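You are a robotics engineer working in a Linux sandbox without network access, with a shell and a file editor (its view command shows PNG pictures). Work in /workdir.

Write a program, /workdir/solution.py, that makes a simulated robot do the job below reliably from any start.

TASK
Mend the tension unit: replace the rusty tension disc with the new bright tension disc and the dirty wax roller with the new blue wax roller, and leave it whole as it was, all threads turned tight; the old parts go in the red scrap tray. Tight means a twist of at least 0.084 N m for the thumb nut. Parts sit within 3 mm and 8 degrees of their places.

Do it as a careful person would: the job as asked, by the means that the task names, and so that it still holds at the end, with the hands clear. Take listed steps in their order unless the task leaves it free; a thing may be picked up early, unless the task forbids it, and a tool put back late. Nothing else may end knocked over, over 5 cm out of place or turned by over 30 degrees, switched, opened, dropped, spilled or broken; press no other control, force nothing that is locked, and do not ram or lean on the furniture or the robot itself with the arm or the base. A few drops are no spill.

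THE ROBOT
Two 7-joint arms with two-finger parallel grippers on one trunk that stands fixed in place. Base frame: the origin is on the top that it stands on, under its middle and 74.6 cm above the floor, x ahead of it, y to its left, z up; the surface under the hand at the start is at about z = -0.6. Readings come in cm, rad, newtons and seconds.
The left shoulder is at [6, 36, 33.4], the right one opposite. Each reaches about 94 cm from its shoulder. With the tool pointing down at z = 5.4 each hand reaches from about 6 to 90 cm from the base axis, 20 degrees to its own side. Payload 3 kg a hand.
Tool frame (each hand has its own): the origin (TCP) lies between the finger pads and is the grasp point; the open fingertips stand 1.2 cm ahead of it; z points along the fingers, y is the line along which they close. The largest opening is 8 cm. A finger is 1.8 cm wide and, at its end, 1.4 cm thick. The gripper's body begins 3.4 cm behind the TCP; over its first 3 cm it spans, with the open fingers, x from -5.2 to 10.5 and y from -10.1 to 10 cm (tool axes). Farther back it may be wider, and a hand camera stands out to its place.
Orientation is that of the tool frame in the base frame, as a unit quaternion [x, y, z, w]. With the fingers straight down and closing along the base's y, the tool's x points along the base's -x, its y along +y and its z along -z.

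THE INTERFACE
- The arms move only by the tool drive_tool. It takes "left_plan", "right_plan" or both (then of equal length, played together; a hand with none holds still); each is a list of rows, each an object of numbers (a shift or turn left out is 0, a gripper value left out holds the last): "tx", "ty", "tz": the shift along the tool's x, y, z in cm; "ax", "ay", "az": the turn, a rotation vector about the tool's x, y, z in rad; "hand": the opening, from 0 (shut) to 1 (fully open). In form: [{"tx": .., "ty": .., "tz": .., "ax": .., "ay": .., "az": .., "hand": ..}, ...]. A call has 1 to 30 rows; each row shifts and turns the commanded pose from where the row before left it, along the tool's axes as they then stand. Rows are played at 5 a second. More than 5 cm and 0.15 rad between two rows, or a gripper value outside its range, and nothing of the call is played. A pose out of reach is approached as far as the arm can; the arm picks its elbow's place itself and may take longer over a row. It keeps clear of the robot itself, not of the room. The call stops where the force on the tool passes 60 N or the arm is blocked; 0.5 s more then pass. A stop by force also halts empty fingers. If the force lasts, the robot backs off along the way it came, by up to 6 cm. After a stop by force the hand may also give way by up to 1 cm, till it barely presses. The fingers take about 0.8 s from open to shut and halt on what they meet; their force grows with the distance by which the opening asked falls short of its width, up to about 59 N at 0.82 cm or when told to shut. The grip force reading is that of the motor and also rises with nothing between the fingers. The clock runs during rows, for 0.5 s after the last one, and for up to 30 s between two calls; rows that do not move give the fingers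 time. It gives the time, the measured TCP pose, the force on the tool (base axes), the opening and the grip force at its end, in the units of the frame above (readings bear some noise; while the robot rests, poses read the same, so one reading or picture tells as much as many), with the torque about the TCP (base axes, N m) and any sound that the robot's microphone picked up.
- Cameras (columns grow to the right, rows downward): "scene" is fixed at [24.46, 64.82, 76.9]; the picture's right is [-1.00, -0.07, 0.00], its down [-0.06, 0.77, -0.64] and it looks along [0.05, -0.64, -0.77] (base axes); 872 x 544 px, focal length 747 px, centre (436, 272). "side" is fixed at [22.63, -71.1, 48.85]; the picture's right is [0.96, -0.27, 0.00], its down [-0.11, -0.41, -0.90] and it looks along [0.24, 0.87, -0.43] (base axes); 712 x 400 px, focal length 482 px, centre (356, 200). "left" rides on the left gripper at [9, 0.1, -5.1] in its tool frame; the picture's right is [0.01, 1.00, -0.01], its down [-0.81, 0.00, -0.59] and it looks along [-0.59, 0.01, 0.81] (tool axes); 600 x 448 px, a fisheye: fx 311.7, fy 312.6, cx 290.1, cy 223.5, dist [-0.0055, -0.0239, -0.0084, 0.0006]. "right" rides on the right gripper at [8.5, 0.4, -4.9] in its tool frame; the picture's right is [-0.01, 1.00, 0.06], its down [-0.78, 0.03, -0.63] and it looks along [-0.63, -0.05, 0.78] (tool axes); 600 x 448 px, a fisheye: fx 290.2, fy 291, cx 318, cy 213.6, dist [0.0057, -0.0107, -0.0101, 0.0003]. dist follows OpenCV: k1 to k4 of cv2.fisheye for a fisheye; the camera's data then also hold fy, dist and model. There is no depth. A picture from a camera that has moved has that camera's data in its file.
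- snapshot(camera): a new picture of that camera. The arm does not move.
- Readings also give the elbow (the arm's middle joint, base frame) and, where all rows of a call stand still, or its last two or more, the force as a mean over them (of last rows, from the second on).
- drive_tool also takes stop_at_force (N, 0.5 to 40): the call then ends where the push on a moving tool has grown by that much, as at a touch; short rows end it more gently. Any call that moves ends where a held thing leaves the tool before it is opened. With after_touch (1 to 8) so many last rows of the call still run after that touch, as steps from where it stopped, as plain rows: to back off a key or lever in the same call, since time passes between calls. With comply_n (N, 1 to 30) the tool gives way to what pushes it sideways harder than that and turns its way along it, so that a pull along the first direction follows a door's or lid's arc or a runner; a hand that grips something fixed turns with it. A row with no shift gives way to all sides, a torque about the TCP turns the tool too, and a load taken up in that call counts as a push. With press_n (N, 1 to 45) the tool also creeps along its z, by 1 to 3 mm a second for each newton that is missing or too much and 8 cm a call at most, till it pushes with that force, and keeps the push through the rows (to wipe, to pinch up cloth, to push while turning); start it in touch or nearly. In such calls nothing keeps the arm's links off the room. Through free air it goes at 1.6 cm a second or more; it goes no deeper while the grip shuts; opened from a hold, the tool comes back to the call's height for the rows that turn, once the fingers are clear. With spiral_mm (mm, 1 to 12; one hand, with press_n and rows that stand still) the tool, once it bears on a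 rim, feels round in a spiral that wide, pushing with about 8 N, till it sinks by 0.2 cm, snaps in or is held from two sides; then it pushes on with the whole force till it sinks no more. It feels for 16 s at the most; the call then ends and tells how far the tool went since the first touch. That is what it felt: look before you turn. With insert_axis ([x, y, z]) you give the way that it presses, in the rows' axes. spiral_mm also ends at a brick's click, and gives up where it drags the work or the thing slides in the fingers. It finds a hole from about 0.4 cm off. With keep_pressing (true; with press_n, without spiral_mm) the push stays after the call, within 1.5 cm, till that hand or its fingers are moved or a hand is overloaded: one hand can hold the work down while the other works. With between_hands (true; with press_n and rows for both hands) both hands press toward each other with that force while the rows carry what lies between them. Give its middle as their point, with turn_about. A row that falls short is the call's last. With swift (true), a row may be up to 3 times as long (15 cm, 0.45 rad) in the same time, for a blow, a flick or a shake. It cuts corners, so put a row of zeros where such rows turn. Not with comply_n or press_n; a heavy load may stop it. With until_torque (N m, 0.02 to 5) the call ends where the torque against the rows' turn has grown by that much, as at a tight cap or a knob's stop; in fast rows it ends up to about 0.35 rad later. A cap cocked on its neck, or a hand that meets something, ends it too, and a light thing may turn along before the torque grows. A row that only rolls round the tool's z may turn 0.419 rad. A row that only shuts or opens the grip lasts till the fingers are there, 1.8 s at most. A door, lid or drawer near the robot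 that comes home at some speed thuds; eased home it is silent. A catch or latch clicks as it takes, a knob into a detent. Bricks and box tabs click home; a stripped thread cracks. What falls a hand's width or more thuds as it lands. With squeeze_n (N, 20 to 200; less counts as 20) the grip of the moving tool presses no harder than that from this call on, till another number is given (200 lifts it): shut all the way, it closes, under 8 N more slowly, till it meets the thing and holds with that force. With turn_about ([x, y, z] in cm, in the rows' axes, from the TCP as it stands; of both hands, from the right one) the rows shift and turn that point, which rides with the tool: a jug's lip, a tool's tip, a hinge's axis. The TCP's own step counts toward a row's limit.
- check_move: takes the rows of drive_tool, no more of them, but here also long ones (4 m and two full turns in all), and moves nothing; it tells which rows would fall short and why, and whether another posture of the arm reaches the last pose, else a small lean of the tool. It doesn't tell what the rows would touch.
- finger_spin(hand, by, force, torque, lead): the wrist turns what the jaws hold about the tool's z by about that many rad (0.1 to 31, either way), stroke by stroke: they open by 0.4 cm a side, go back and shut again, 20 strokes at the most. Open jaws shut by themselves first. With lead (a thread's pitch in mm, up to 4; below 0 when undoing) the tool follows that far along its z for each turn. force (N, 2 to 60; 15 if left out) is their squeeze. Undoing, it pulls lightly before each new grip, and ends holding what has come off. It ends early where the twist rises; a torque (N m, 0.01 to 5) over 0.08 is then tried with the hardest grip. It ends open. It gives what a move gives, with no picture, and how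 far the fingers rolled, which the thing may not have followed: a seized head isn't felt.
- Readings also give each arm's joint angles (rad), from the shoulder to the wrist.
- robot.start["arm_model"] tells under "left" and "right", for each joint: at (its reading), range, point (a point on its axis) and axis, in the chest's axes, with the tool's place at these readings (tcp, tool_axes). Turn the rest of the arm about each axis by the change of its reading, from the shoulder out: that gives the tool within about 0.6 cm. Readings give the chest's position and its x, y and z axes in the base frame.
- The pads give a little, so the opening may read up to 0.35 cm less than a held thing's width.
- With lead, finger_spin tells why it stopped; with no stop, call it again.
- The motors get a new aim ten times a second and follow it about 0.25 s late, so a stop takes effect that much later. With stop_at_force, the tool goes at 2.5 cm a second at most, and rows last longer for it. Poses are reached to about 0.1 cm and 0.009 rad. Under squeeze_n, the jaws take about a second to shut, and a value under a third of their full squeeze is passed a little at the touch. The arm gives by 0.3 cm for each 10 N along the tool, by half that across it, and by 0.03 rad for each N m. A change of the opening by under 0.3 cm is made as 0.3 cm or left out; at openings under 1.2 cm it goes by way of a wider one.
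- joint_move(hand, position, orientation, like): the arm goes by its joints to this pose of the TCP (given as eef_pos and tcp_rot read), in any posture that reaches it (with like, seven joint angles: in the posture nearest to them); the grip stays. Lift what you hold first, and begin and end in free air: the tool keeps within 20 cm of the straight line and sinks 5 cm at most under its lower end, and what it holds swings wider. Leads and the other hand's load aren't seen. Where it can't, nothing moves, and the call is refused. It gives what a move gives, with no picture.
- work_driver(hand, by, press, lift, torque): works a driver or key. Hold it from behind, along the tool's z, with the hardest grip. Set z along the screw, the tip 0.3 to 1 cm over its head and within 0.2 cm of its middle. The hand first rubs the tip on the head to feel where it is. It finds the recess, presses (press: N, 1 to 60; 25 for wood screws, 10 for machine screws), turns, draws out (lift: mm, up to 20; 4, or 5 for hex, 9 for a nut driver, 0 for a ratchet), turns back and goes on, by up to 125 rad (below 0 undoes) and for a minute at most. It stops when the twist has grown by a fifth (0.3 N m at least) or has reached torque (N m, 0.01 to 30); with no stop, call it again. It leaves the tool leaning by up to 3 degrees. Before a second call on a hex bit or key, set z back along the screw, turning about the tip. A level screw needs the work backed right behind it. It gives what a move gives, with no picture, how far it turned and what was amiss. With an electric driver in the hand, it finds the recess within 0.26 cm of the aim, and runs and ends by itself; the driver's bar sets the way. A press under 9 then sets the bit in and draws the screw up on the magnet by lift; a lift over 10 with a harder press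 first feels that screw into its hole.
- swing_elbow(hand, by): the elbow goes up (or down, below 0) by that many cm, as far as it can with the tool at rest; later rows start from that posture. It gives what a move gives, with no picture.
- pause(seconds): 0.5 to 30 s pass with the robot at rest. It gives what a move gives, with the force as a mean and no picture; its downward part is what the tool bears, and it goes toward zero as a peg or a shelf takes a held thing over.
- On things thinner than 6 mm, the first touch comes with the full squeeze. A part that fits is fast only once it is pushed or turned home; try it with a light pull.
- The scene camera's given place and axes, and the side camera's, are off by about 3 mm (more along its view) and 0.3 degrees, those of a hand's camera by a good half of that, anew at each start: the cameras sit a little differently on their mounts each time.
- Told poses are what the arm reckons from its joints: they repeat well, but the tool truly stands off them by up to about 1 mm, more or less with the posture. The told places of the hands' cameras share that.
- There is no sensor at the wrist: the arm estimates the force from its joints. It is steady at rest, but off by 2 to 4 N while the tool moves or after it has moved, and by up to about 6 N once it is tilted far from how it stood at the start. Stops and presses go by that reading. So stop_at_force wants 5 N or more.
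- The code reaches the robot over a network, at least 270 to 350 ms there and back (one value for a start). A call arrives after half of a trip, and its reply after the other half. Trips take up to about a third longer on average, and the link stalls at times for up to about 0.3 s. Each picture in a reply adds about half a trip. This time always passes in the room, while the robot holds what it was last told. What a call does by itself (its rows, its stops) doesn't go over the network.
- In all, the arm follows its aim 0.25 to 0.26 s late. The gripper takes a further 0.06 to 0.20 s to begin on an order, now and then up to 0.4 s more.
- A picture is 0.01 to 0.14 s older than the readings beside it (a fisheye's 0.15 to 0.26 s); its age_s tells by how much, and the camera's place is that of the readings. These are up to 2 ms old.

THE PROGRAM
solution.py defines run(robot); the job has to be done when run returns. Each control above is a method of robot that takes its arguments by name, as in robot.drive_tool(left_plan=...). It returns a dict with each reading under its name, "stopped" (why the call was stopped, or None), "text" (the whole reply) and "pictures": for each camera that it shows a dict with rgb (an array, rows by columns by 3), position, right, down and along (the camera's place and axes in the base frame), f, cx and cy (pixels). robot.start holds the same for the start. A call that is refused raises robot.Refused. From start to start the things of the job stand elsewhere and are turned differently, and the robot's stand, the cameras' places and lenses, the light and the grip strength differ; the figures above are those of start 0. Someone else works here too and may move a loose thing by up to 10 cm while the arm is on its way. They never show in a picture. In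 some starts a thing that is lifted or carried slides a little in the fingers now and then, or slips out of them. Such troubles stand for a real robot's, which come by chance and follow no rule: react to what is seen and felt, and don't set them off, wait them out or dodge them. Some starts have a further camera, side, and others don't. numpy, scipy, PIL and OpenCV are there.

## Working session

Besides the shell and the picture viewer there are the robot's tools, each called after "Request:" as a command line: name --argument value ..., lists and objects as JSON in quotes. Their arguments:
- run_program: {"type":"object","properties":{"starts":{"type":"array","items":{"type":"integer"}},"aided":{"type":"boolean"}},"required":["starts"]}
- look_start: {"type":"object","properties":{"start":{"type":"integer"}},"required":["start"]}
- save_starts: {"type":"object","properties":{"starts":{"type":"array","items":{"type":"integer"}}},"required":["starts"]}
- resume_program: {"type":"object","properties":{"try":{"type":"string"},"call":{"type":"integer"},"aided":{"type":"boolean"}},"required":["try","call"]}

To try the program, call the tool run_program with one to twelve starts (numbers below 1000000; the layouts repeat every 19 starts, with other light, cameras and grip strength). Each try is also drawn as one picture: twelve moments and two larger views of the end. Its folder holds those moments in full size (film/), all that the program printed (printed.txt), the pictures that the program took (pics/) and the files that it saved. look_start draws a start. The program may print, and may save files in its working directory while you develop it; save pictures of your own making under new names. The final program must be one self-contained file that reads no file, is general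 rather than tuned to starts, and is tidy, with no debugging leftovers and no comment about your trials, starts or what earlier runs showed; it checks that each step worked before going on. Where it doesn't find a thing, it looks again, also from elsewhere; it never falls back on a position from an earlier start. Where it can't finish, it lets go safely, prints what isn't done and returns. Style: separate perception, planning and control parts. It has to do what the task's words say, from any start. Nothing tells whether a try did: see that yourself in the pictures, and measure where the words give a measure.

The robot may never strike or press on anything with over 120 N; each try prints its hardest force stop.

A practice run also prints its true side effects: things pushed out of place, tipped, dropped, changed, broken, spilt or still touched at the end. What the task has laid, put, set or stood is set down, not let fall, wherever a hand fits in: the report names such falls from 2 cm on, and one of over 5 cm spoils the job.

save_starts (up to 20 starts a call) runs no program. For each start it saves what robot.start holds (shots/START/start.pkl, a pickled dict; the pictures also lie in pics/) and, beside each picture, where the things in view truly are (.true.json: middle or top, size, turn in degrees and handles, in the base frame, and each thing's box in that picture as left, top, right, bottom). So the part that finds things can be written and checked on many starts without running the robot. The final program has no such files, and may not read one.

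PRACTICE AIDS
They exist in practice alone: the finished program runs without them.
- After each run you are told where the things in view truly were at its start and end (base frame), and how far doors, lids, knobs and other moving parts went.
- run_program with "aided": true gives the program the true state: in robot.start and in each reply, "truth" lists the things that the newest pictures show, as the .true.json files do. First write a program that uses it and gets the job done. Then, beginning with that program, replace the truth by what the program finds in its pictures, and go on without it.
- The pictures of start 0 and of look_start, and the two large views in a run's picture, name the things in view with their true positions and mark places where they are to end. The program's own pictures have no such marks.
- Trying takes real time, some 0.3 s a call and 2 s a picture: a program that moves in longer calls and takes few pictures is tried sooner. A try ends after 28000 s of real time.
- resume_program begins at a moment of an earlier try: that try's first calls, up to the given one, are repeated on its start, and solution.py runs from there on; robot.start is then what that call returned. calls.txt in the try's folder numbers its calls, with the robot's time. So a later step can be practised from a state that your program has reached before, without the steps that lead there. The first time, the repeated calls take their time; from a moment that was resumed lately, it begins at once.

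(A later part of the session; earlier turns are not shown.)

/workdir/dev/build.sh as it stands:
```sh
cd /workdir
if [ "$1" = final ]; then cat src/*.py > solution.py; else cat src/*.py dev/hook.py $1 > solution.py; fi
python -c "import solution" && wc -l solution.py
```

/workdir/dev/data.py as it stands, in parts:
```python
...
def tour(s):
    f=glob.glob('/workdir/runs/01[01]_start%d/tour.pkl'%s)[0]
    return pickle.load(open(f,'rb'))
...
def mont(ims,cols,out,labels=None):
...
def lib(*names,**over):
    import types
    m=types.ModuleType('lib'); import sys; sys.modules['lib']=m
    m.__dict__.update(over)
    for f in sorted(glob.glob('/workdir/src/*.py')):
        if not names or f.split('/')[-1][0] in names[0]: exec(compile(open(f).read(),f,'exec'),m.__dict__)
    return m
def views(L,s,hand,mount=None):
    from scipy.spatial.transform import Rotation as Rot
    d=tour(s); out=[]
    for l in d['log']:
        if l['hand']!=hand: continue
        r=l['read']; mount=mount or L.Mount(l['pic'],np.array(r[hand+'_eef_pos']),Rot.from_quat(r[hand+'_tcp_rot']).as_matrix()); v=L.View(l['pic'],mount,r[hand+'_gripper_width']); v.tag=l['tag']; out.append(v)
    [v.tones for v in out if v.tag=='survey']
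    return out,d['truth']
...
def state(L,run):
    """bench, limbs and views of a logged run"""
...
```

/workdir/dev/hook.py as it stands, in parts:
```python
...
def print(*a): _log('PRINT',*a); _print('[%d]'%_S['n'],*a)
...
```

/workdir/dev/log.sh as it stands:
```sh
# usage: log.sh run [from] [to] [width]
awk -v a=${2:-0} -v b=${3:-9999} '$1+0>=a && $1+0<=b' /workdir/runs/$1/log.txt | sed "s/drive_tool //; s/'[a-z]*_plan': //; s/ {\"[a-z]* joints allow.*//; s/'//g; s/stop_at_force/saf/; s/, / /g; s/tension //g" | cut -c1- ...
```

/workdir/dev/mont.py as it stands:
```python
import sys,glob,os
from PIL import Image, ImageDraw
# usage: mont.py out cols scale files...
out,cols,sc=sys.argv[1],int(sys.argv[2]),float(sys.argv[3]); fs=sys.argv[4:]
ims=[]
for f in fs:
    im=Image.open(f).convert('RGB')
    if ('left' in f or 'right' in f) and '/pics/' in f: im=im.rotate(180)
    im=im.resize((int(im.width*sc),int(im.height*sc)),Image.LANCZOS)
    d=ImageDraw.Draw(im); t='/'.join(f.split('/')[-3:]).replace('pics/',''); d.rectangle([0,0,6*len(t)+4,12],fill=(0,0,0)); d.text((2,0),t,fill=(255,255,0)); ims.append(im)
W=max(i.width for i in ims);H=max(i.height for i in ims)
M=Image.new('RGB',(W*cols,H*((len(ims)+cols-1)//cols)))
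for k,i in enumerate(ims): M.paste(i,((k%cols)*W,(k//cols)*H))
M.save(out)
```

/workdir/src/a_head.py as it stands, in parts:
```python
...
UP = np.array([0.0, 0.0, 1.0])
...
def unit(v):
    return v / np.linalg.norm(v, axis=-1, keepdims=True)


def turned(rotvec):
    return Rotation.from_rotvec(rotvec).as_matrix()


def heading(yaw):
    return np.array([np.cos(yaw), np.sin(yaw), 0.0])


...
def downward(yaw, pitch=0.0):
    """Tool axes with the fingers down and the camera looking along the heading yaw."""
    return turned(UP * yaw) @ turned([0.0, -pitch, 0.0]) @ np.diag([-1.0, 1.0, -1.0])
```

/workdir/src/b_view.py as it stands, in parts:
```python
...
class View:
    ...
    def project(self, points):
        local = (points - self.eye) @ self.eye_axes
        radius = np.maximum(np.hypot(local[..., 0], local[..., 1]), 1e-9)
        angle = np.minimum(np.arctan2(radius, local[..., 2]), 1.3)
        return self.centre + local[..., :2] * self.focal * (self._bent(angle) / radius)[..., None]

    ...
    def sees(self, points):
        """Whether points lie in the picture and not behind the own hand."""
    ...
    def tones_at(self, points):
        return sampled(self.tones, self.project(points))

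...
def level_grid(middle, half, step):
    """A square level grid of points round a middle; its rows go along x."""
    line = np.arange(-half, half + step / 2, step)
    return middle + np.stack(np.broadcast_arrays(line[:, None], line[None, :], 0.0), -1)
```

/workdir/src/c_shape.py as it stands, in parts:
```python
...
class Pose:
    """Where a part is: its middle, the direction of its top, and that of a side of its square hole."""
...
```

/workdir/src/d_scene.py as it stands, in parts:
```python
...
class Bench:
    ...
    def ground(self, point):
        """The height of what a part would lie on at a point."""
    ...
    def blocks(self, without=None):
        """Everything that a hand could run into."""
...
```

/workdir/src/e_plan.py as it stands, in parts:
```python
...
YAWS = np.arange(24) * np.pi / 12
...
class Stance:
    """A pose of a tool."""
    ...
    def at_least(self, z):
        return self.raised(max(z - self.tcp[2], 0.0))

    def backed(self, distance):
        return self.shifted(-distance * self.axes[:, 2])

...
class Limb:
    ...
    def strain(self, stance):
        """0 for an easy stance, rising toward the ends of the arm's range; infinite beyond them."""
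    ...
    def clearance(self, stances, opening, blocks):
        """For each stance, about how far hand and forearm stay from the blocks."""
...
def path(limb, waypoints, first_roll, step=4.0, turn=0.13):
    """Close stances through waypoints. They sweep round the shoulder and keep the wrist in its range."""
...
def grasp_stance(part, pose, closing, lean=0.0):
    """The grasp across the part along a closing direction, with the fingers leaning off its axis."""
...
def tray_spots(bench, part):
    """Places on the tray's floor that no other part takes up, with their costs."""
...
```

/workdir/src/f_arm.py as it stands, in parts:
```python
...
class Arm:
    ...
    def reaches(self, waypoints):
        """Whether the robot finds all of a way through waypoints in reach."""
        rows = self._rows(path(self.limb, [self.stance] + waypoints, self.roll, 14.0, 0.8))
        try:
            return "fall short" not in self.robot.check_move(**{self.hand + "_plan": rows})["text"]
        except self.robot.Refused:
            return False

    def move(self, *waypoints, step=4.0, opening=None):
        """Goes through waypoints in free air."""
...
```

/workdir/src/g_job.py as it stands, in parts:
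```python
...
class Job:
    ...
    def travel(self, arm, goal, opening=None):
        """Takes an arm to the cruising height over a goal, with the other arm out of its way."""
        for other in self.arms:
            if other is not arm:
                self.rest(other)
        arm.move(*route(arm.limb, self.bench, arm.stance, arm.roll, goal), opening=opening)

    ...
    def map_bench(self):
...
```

```bash
cd /workdir && cat > dev/t1.py <<'EOF'
import sys; sys.path.insert(0,'/workdir/dev')
from data import *
np.set_printoptions(precision=1,suppress=True,linewidth=200)
L=lib()
for run,p in (('014_start21',[48.84,16.73,0.36]),('014_start27',[22.8,29.9,0.2]),('014_start22',[17.5,26.6,0.2])):
    b,limbs,V=state(L,run)
    limb=limbs['right']; print(run,b.table,b.board,b.leaflet)
    pose=L.Pose(np.array(p))
    opts=[L.grasp_stance(L.NEW_DISC,pose,L.heading(y)) for y in L.YAWS[::2]]
    print(np.array([limb.strain(s) for s in opts]))
    for bl in b.blocks(L.NEW_DISC):
        c=limb.clearance(opts,5.4,[bl])
        if c.min()<1: print(bl.middle,round(bl.top,1),c)
EOF
python dev/t1.py; python dev/mont.py v/t.png 2 0.8 runs/014_start22/pics/000_scene.png runs/014_start27/pics/000_scene.png $(ls runs/014_start22/pics/*_left.png | sed -n 3p) $(ls runs/014_start22/pics/*_right.png | sed -n 3p)
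```

```text
014_start21 -0.14942370977645503 Block(middle=array([36.9, 33.9,  0. ]), top=0.6, half=(8.875, 4.875), yaw=np.float64(1.5707963267948966), rounding=0.0, slope=0.0) Block(middle=array([ 59.4, -10.3,   0. ]), top=30.4, half=(10.0, np.float64(24.340472263721466)), yaw=np.float32(0.0732023), rounding=0.3, slope=1.55)
[inf inf 0.5 0.2 0.1 0.  0.2 0.3 0.4 0.6 0.7 1.3]
[ 59.4 -10.3   0. ] 30.4 [-1.  -0.7 -0.8 -1.1 -3.9 -4.4 -1.  -3.6 -4.3 -1.1 -3.9 -4.4]
014_start27 -0.37880996259299593 Block(middle=array([37.2, 39.5,  0. ]), top=0.6, half=(8.813963890075684, 4.832163333892822), yaw=np.float64(1.6030432086929318), rounding=0.0, slope=0.0) Block(middle=array([62.8,  8. ,  0. ]), top=30.4, half=(10.0, np.float64(22.975868243679457)), yaw=np.float32(0.29205632), rounding=0.3, slope=1.55)
[inf inf inf 0.4 0.2 0.1 0.1 0.2 0.3 0.5 0.6 0.7]
[ 6.  36.  33.4] 40.0 [-0.8  1.5 -0.9 -0.4  0.9 -0.6 -0.8  2.5  3.3  3.3  0.9 -0.6]
[0. 0. 0.] 40.0 [-1.9 -1.9 -1.9 -1.9 -1.9 -1.9 -1.9 -1.9 -1.9 -1.9 -1.9 -1.9]
014_start22 -0.26922871129422177 Block(middle=array([37.9, 37.2,  0. ]), top=0.6, half=(8.75, 4.875), yaw=np.float64(1.5707963267948966), rounding=0.0, slope=0.0) Block(middle=array([63.6,  1.3,  0. ]), top=30.4, half=(10.0, np.float64(20.513499775708247)), yaw=np.float32(-0.031989086), rounding=0.3, slope=1.55)
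[1.3 inf inf 0.5 0.2 0.1 0.  0.2 0.3 0.4 0.6 0.7]
[ 6.  36.  33.4] 40.0 [-1.8 -3.5 -3.5 -1.6 -3.8 -3.5 -1.8 -1.6 -1.6 -1.6 -3.8 -3.5]
[0. 0. 0.] 40.0 [-4. -4. -4. -4. -4. -4. -4. -4. -4. -4. -4. -4.]
[ 6.  36.  33.4] 0.3 [-1.   0.5  1.8  0.6 -1.2 -1.2 -1.   0.5  1.8  0.6 -1.2 -1.2]
```

View /workdir/v/t.png

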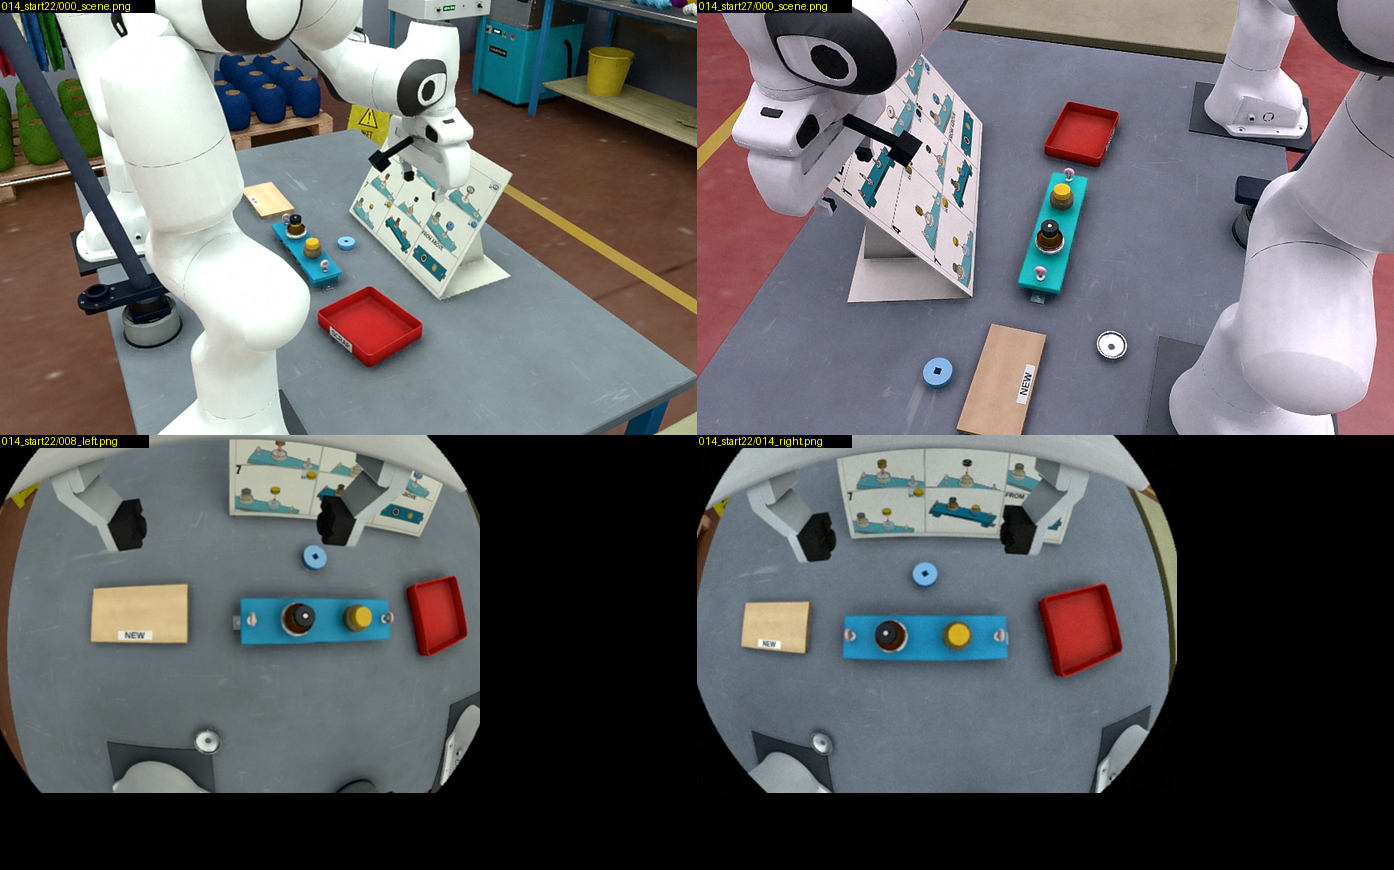

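```bash
cd /workdir && cat > dev/x_reach.py <<'EOF'
def _experiment(job):
    job.map_bench()
    arm=job.worker; b=job.bench
    job.travel(arm,Stance(np.array([30,12,14.]),downward(0.8)))
    for rest,yaw0 in (((36,58,36),0),((48,36,45),0),((46,46,40),0),((22,76,40),0.8)):
        job.helper.move(Stance(np.array(rest,float),downward(yaw0)))
        for p in ((17.5,26.6),(16,24),(22.8,29.9),(20,36)):
            p=np.array([*p,0.2]); away=unit((p-b.shoulders['left'])*[1,1,0]); a=np.arctan2(away[1],away[0]); out=[]
            for lean in (0,0.25,0.5):
                row=''
                for yaw in (a+np.pi,a+np.pi-0.6,a+np.pi-1.2,a+0.6,a):
                    axes=turned(np.cross(UP,away)*lean)@downward(yaw); s=Stance(p+UP*0.9,axes)
                    ok=arm.reaches([s.at_least(12.8),s])
                    low=Stance(np.array([26,20,8.]),axes)
                    row+='Y' if ok else ('l' if arm.reaches([low,s.backed(3),s]) else '-')
                out.append(row)
            print(rest,p[:2],out)
EOF
sh dev/build.sh dev/x_reach.py; python - <<'EOF'
import sys; sys.path.insert(0,'/workdir/dev')
from data import *
np.set_printoptions(precision=1,suppress=True,linewidth=200)
L=lib()
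for s in range(19):
    T=tour(s)['truth']; print(s,T['leaflet']['centre'],T['leaflet']['size'],T['leaflet']['yaw'],T['leaflet']['foot_top_z'],T['bright tension disc']['centre'],T['bright tension disc']['tilt'],T['blue wax roller']['centre'],T['blue wax roller']['tilt'])
EOF
```

```text
1574 solution.py
0 [57.1, 2.9, 12.0] [39.9, 18.3, 25.2] -78.0 [-0.6, 24.6] [30.7, 27.4, -0.1] 0 [19.0, 12.2, 0.2] 0
1 [67.7, 27.4, 14.2] [45.1, 20.7, 28.5] -84.0 [-0.1, 28.4] [43.5, 51.9, 1.6] 0 [49.0, 31.4, 0.7] 0
2 [60.0, -8.3, 14.1] [45.0, 20.6, 28.4] -84.0 [-0.1, 28.3] [50.8, 34.9, 0.4] 0 [28.0, 5.6, 0.7] 0
3 [63.4, 1.4, 12.7] [40.9, 18.8, 25.9] -91.0 [-0.2, 25.6] [17.5, 26.6, 0.2] 0 [48.4, 13.6, 0.5] 0
4 [60.4, 20.1, 12.5] [41.8, 19.2, 26.4] -93.0 [-0.7, 25.7] [41.6, 50.1, 1.0] 0 [42.8, 21.1, 0.1] 0
5 [61.7, 4.7, 13.3] [45.2, 20.7, 28.5] -77.0 [-0.9, 27.6] [33.6, 31.0, 0.4] 30 [46.3, 40.3, -0.2] 0
6 [63.3, 6.0, 12.3] [41.8, 19.2, 26.4] -82.0 [-0.9, 25.5] [27.7, 23.7, -0.5] 0 [47.9, 52.3, 0.9] 35
7 [58.0, 3.5, 12.7] [40.8, 18.7, 25.8] -101.0 [-0.2, 25.6] [24.4, 18.5, 0.3] 0 [32.2, 48.9, 1.2] 18
8 [63.7, 8.6, 14.0] [45.4, 20.8, 28.7] -73.0 [-0.3, 28.3] [22.8, 29.9, 0.2] 0 [47.1, 41.2, 0.5] 0
9 [66.5, -3.9, 11.8] [38.8, 17.8, 24.5] -87.0 [-0.4, 24.1] [48.9, 32.5, 0.1] 0 [43.0, 21.5, 0.4] 0
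10 [55.4, 14.3, 12.1] [41.0, 18.8, 25.9] -80.0 [-0.8, 25.1] [42.1, 49.7, -0.4] 0 [35.4, 39.4, -0.1] 0
11 [57.3, 15.5, 13.8] [44.9, 20.6, 28.3] -103.0 [-0.3, 28.0] [21.3, 24.2, 0.2] 0 [31.7, 39.8, 1.6] 0
12 [68.7, 0.5, 13.6] [44.6, 20.4, 28.2] -89.0 [-0.5, 27.7] [52.0, 15.1, 0.0] 0 [50.5, -6.0, 0.3] 0
13 [63.3, 3.3, 14.0] [45.5, 20.9, 28.7] -95.0 [-0.4, 28.4] [31.5, 6.3, 0.1] 0 [44.6, 38.2, 1.6] 0
14 [60.3, 25.0, 13.2] [42.3, 19.4, 26.7] -73.0 [-0.1, 26.6] [27.0, 58.9, 0.3] 0 [40.0, 35.8, 0.6] 0
15 [57.9, 13.1, 13.6] [43.5, 20.0, 27.5] -81.0 [-0.2, 27.3] [37.4, 22.3, 0.3] 0 [25.7, 41.3, 1.8] 0
16 [59.2, 11.3, 12.9] [41.3, 18.9, 26.1] -90.0 [-0.1, 26.0] [40.5, 37.3, 1.6] 0 [27.3, 14.9, 0.7] 0
17 [67.1, 6.1, 12.8] [41.7, 19.1, 26.4] -97.0 [-0.4, 26.0] [44.8, 2.7, 0.1] 0 [29.4, 22.0, 0.4] 0
18 [59.4, 18.0, 12.6] [41.2, 18.9, 26.0] -73.0 [-0.4, 25.6] [36.4, 37.1, 1.3] 0 [34.5, 43.1, 1.6] 0
```

Request:
run_program --starts '[22]' --aided true

```text
start 22: the program ran to its end; ended at 168 s after 403 calls; force stops 0; side effects: none; picture: runs/015_start22/film.png
truly, at the start (base frame, cm): bed disc middle [36.0, 13.1, 4.1], turned -91.0 degrees; bright tension disc middle [17.5, 26.6, 0.2], turned -59.0 degrees; tension weight middle [36.0, 13.1, 5.6], turned -91.0 degrees; blue wax roller middle [46.5, 8.3, 0.5], turned -151.0 degrees; thumb nut middle [36.0, 13.1, 7.6], turned -91.0 degrees; retaining cap middle [35.8, 3.9, 6.3], turned -91.0 degrees; rusty tension disc middle [36.0, 13.1, 4.9], turned -91.0 degrees; dirty wax roller middle [35.8, 3.9, 4.6], turned -91.0 degrees; scrap top [36.4, -20.0, 0.2], turned -79.0 degrees; red scrap tray middle [36.4, -20.0, 1.4], turned -79.0 degrees; leaflet middle [63.4, 1.4, 12.7], turned -92.0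 degrees
truly, at the end (base frame, cm): bed disc middle [36.0, 13.1, 4.1], turned -91.0 degrees; bright tension disc middle [17.5, 26.6, 0.2], turned -59.0 degrees; tension weight middle [36.0, 13.1, 5.6], turned -91.0 degrees; blue wax roller middle [46.5, 8.3, 0.5], turned -151.0 degrees; thumb nut middle [36.0, 13.1, 7.6], turned -91.0 degrees; retaining cap middle [35.8, 3.9, 6.3], turned -91.0 degrees; rusty tension disc middle [36.0, 13.1, 4.9], turned -91.0 degrees; dirty wax roller middle [35.8, 3.9, 4.6], turned -91.0 degrees; scrap top [36.4, -20.0, 0.2], turned -79.0 degrees; leaflet middle [63.4, 1.4, 12.7], turned -92.0 degrees; red scrap tray middle [36.4, -20.0, 1.4], turned -79.0 degrees
[38] (36, 58, 36) [17.5 26.6] ['-----', 'YY---', 'YY-Y-']
[63] (36, 58, 36) [16. 24.] ['ll---', 'YY---', 'YY-Y-']
[83] (36, 58, 36) [22.8 29.9] ['YY---', 'YY-Y-', 'YYYYY']
[110] (36, 58, 36) [20. 36.] ['-----', 'lY---', 'YY---']
[136] (48, 36, 45) [17.5 26.6] ['-----', 'YY---', 'YY-Y-']
[159] (48, 36, 45) [16. 24.] ['YY---', 'YY---', 'YY-Y-']
[179] (48, 36, 45) [22.8 29.9] ['YY---', 'YY-Y-', 'YYYYY']
[206] (48, 36, 45) [20. 36.] ['-----', 'lY---', 'YY---']
[232] (46, 46, 40) [17.5 26.6] ['-----', 'YY---', 'YY-Y-']
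[257] (46, 46, 40) [16. 24.] ['ll---', 'YY---', 'YY-Y-']
[277] (46, 46, 40) [22.8 29.9] ['YY---', 'YY-Y-', 'YYYYY']
[304] (46, 46, 40) [20. 36.] ['-----', 'lY---', 'YY---']
[330] (22, 76, 40) [17.5 26.6] ['-----', 'YY---', 'YY-Y-']
[355] (22, 76, 40) [16. 24.] ['-----', 'YY---', 'YY-Y-']
[375] (22, 76, 40) [22.8 29.9] ['YY---', 'YY-Y-', 'YYYYY']
[403] (22, 76, 40) [20. 36.] ['-----', 'll---', 'YY---']
```

```bash
cd /workdir && sh dev/log.sh 014_start25 195 201 170; cat > dev/t1.py <<'EOF'
import sys; sys.path.insert(0,'/workdir/dev')
from data import *
import cv2
np.set_printoptions(precision=2,suppress=True,linewidth=200)
L=lib()
b,limbs,V=state(L,'014_start25')
v=V[201]; print(v.file,b.tray,{k.name:p.middle for k,p in b.parts.items()})
sp=sorted(L.tray_spots(b,L.OLD_ROLLER),key=lambda s:s[1])[0][0].middle; sp[2]=b.ground(sp); print(sp)
g=L.level_grid(sp,2.4,0.2); g=g[np.linalg.norm(g-sp,axis=-1)<2.4]
t=v.tones_at(g); print(np.percentile(t,[5,25,50,75,95],axis=0))
im=v.rgb.astype(np.uint8).copy()
for q in v.project(g[::5]): cv2.circle(im,(int(q[0]),int(q[1])),0,(0,255,0),-1)
mont([im],1,'/workdir/v/t.png')
EOF
python dev/t1.py
```

```text
196   773  . r {14} [40.96 -15.06 19.8] F [0.8 -1.6 0.8] Tz -0.25 w 4.12 q7 0.009  
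197   773  > set_down right
198   773   = in_hand dirty wax roller was [0.04 0.   0.7 ] now P([-0.12  0.02  0.75] ax[-0.02  0.01 -1.  ] q0.74 e58) TRUE [-0.    0.08  0.63] t26
200   777   . r {11} [37.66 -19.41 11.89] F [-0.6 -0.6 1.3] Tz 0.22 w 4.12 q7 -0.602  
201   777   = in_hand dirty wax roller was [-0.12  0.02  0.75] now P([-0.12  0.02  0.75] ax[-0.02  0.01 -1.  ] q0.70 e54) TRUE [ 0.   -0.02  0.69] t1
201   777 PRINT Trying again: the spot for the dirty wax roller is taken.
201   777 > scrap dirty wax roller
201   777  > fetch dirty wax roller
201   777   > pick dirty wax roller
201   777   = pick  right TRUE [37.7 -19.4 11.2] t1 y-89.0 @201
/workdir/runs/014_start25/pics/230_right.png Block(middle=array([ 37.39, -16.55,   0.  ]), top=np.float64(1.9582181985645293), half=(7.762260913848877, 6.294589996337891), yaw=np.float64(1.6991195538202526), rounding=0.0, slope=0.0) {'blue wax roller': array([48.31, 52.72,  0.17]), 'rusty tension disc': array([ 36.95, -13.8 ,  -0.14]), 'bright tension disc': array([40.05, 19.75,  4.45]), 'tension weight': array([40.05, 19.75,  5.17]), 'thumb nut': array([40.05, 19.75,  7.26]), 'retaining cap': array([28.04, 10.14, -0.26])}
[ 37.74 -19.33  -0.54]
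[[ 1.41 -1.19 -0.5 ]
 [ 1.43 -1.09 -0.48]
 [ 1.45 -1.01 -0.46]
 [ 1.47 -0.96 -0.45]
 [ 1.5  -0.91 -0.43]]
```

View /workdir/v/t.png

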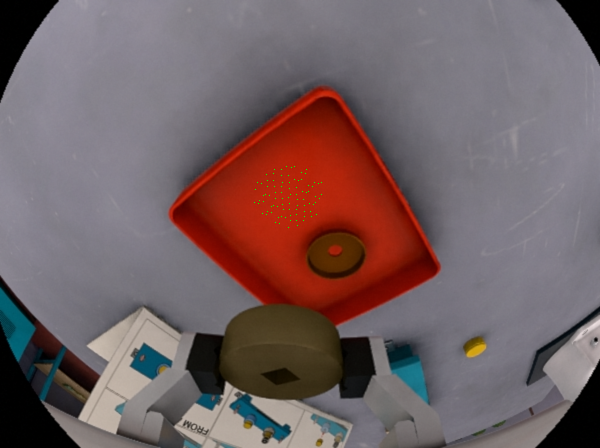

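```bash
cd /workdir && for r in 014_start25 014_start26; do sh dev/log.sh $r 0 999 400 | grep "finger_spin\|= thread_on\|press_n\|= sits" | sed 's/finger_spin r //; s/F \[[^]]*\] //' | cut -c1-210; done; sh dev/log.sh 014_start26 293 302 400 | sed 's/stopped in row.*{/ STOP {/' | cut -c1-150
```

```text
 37   146  . {by: -25 force: 25 lead: -1.2} [40.01 19.77 8.43] Tz -0.07 w 4.12 q7 -3.368  {fingers rolled: -16.424 strokes: 7}
 38   221  . {by: -25 force: 25 lead: -1.2} [40.02 19.78 8.82] Tz -0.12 w 4.12 q7 -3.389  {fingers rolled: -15.708 strokes: 6}
 39   280  . {by: -25 force: 25 lead: -1.2} [39.99 19.74 9.58] Tz -0.19 w 2.64 q7 -3.4 it has come off its thread and is still held {fingers rolled: -12.566 strokes: 5}
109   430  = thread_on  0.01 TRUE [40.0 19.9 4.5] t0 y137.0 @109
112   434  = sits  True TRUE [40.0 19.9 4.4] t0 y137.0 @112
136   473  = thread_on  1.96 TRUE [40.0 19.7 7.2] t1 y-98.0 @136
137   488  . r {5 press_n: 8 spiral_mm: 2} [40.0 19.64 6.16] Tz -0.03 w 2.57 q7 0.178 stopped in row 5 (right hand): it sank and bears again or is held from two sides; the commanded pose is now the measured one
142   494  = sits  True TRUE [40.0 19.8 5.2] t0 y-104.0 @142
165   534  = thread_on  0.80 TRUE [40.0 19.8 8.1] t0 y75.0 @165
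166   599  . {by: 25 force: 20 lead: 1.2 torque: 0.35} [40.01 19.79 8.8] Tz -0.16 w 4.16 q7 2.075  {fingers rolled: 17.977 strokes: 7}
167   661  . {by: 25 force: 20 lead: 1.2 torque: 0.35} [40.0 19.78 8.63] Tz -0.06 w 4.12 q7 2.075  {fingers rolled: 15.708 strokes: 6}
168   722  . {by: 25 force: 20 lead: 1.2 torque: 0.35} [40.06 19.77 8.44] Tz -0.06 w 4.03 q7 0.634 the twist at the wrist rose to the torque asked for {fingers rolled: 10.838 strokes: 6}
171   725  = sits  True TRUE [40.0 19.8 7.3] t0 y141.0 @171
 37   137  . {by: -25 force: 25 lead: -1.2} [34.4 17.36 9.37] Tz -0.01 w 4.26 q7 -3.414  {fingers rolled: -13.456 strokes: 6}
 38   212  . {by: -25 force: 25 lead: -1.2} [34.41 17.37 9.65] Tz -0.13 w 4.37 q7 -3.433  {fingers rolled: -15.708 strokes: 6}
 39   271  . {by: -25 force: 25 lead: -1.2} [34.38 17.39 10.44] Tz 0.0 w 2.75 q7 -3.424 it has come off its thread and is still held {fingers rolled: -12.566 strokes: 5}
124   445  = thread_on  2.85 TRUE [34.4 17.6 8.1] t0 y27.0 @124
125   450  . r {5 press_n: 8 spiral_mm: 2} [34.36 17.41 6.23] Tz -0.09 w 4.47 q7 0.37 stopped in row 5 (right hand): it sank and bears again or is held from two sides; the commanded pose is now the measured one
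130   457  = sits  True TRUE [34.3 17.4 5.4] t0 y27.0 @130
152   494  = thread_on  -0.01 TRUE [34.4 17.4 6.1] t1 y-95.0 @152
155   498  = sits  True TRUE [34.4 17.4 6.1] t0 y-95.0 @155
177   540  = thread_on  0.86 TRUE [34.4 17.4 9.1] t0 y-99.0 @177
178   604  . {by: 25 force: 20 lead: 1.2 torque: 0.35} [34.44 17.32 9.62] Tz -0.13 w 4.24 q7 2.07  {fingers rolled: 17.977 strokes: 7}
179   668  . {by: 25 force: 20 lead: 1.2 torque: 0.35} [34.4 17.35 9.28] Tz -0.09 w 4.22 q7 2.072  {fingers rolled: 15.708 strokes: 6}
180   716  . {by: 25 force: 20 lead: 1.2 torque: 0.35} [34.41 17.32 9.14] Tz -0.21 w 4.22 q7 0.002 the twist at the wrist rose to the torque asked for {fingers rolled: 7.487 strokes: 5}
183   719  = sits  True TRUE [34.4 17.4 8.3] t0 y52.0 @183
265   877  = thread_on  0.06 TRUE [33.5 7.5 5.0] t0 y173.0 @265
268   880  = sits  True TRUE [33.5 7.5 5.0] t0 y173.0 @268
290   917  = thread_on  0.16 TRUE [33.5 7.5 7.0] t2 y-94.0 @290
301   935  = sits  True TRUE [33.5 7.5 6.8] t0 y-95.0 @301
293   922  . r {10 saf: 20} [33.57 7.55 7.67] F [-0.6 -1.7 2.8] Tz -0.1 w 2.88 q7 -0.649 stopped in row 7 (right hand): the force on the tool changed 
294   924  . pause r {seconds: 0.5} [33.59 7.55 7.68] F [-0.1 -1.2 0.5] Tz -0.1 w 2.88 q7 -0.651  
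295   926  . r {12 saf: 30} [33.58 7.57 7.66] F [-3.2 -3.2 6.9] Tz -0.15 w 2.88 q7 -0.651 stopped in row 9 (right hand): the force on the tool changed
296   928  . pause r {seconds: 0.5} [33.6 7.57 7.67] F [-1.4 -1.9 2.6] Tz -0.13 w 2.88 q7 -0.651  
297   931  . r {15 saf: 40} [33.58 7.56 7.53] F [-0.6 -1.2 0.5] Tz -0.09 w 2.88 q7 -0.656  STOP {heard: snap}
298   932  . pause r {seconds: 0.5} [33.58 7.56 7.53] F [-0.7 -1.3 -0.3] Tz -0.09 w 2.88 q7 -0.656  
298   932  > let_go right
299   934   . r {2} [33.58 7.55 7.53] F [-0.4 -1.5 -0.6] Tz -0.07 w 3.97 q7 -0.656  
300   935   . r {4} [33.53 7.48 12.83] F [0.9 -0.4 -1.9] Tz -0.08 w 3.97 q7 -0.559  
300   935  > sits retaining cap
301   935  = sits  True TRUE [33.5 7.5 6.8] t0 y-95.0 @301
301   935 PRINT The unit is mended.
302   941 . r {21} [36.1 -44.89 36.22] F [-0.8 -0.7 -1.0] Tz -0.15 w 3.97 q7 -0.667  
```

```bash
cd /workdir && cat > dev/t1.py <<'EOF'
import sys; sys.path.insert(0,'/workdir/dev')
from data import *
np.set_printoptions(precision=2,suppress=True,linewidth=200)
L=lib()
for s in range(19):
  out=[]
  for h in ('left','right'):
    V,T=views(L,s,h)
    c=np.array(T['scrap']['top'] if 'top' in T['scrap'] else T['scrap']['centre']); g=L.level_grid(c,3,0.3).reshape(-1,3)
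    t=np.vstack([v.tones_at(g) for v in V if v.tag=='survey' and v.sees(g).all()] or [np.zeros((1,3))])
    d=np.array(T['rusty tension disc']['centre']); A=np.linspace(0,6.28,30); 
    dd=[]
    for v in V:
        if v.tag=='nut':
            e=v.eye-d; a=np.arctan2(e[1],e[0])+np.linspace(-1,1,20); dd.append(v.tones_at(d+np.c_[1.9*np.cos(a),1.9*np.sin(a),0*a+0.3]))
    dd=np.vstack(dd)
    out.append('tray %s disc %s..%s'%(np.median(t,0),np.percentile(dd,15,axis=0),np.percentile(dd,85,axis=0)))
  print(s,out[1],'| L',out[0][:25])
EOF
python dev/t1.py
```

```text
0 tray [ 1.46  0.21 -0.43] disc [ 0.8  -1.45 -1.91]..[ 1.08 -0.8  -1.49] | L tray [ 1.24 -0.1  -0.41] 
1 tray [ 1.15 -0.46 -0.34] disc [ 0.8  -1.48 -1.71]..[ 0.9  -1.   -1.39] | L tray [ 1.08 -0.43 -0.37] 
2 tray [ 1.28  0.04 -0.34] disc [ 0.66 -1.26 -1.66]..[ 0.84 -0.82 -1.14] | L tray [0. 0. 0.] disc [ 0.
3 tray [ 1.16 -0.5  -0.47] disc [ 0.45 -1.39 -1.67]..[ 0.77 -0.72 -1.04] | L tray [ 1.19 -0.11 -0.34] 
4 tray [ 1.38 -0.17 -0.31] disc [ 0.86 -1.23 -1.83]..[ 0.98 -0.73 -1.44] | L tray [ 1.36 -0.02 -0.26] 
5 tray [ 1.25 -0.24 -0.13] disc [ 0.72 -1.2  -1.47]..[ 0.85 -0.97 -1.07] | L tray [ 1.07 -0.45 -0.08] 
6 tray [ 1.3   0.11 -0.36] disc [ 0.6  -1.1  -1.36]..[ 0.76 -0.71 -1.08] | L tray [ 1.45  0.17 -0.34] 
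7 tray [ 1.23 -0.19 -0.32] disc [ 0.71 -1.02 -1.68]..[ 0.79 -0.77 -1.41] | L tray [ 1.31 -0.07 -0.23] 
8 tray [ 1.23  0.14 -0.38] disc [ 0.81 -1.08 -1.84]..[ 0.93 -0.71 -1.46] | L tray [ 1.19 -0.04 -0.36] 
9 tray [ 1.29 -0.48 -0.44] disc [ 0.44 -1.61 -1.65]..[ 0.78 -0.66 -1.09] | L tray [ 1.29 -0.32 -0.41] 
10 tray [ 1.41 -0.09 -0.39] disc [ 0.83 -1.32 -1.82]..[ 0.95 -0.89 -1.52] | L tray [ 1.21 -0.17 -0.4 ] 
11 tray [ 1.45 -0.1  -0.23] disc [ 0.24 -1.54 -1.25]..[ 0.72 -0.33 -0.49] | L tray [ 1.27 -0.03 -0.21] 
12 tray [ 1.25  0.11 -0.23] disc [ 0.73 -1.44 -1.83]..[ 0.86 -1.06 -1.48] | L tray [0. 0. 0.] disc [ 0.
13 tray [ 1.16 -0.24 -0.29] disc [ 0.72 -1.42 -1.74]..[ 0.8  -1.16 -1.41] | L tray [ 1.2  -0.3  -0.27] 
14 tray [ 1.37 -0.18 -0.31] disc [ 0.55 -1.19 -1.41]..[ 0.85 -0.64 -1.02] | L tray [ 1.19 -0.16 -0.3 ] 
15 tray [ 1.2  -0.34 -0.3 ] disc [ 0.71 -1.41 -1.6 ]..[ 0.88 -0.98 -1.09] | L tray [ 1.4  -0.31 -0.29] 
16 tray [ 1.31 -0.4  -0.43] disc [ 0.88 -1.23 -1.89]..[ 1.03 -0.74 -1.53] | L tray [ 1.25  0.06 -0.32] 
17 tray [ 1.39 -0.13 -0.3 ] disc [ 0.58 -1.51 -1.58]..[ 0.74 -1.21 -1.18] | L tray [ 1.39 -0.12 -0.27] 
18 tray [ 1.06 -0.26 -0.41] disc [ 0.72 -1.34 -1.81]..[ 0.82 -1.06 -1.53] | L tray [ 1.08 -0.26 -0.44] 
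```

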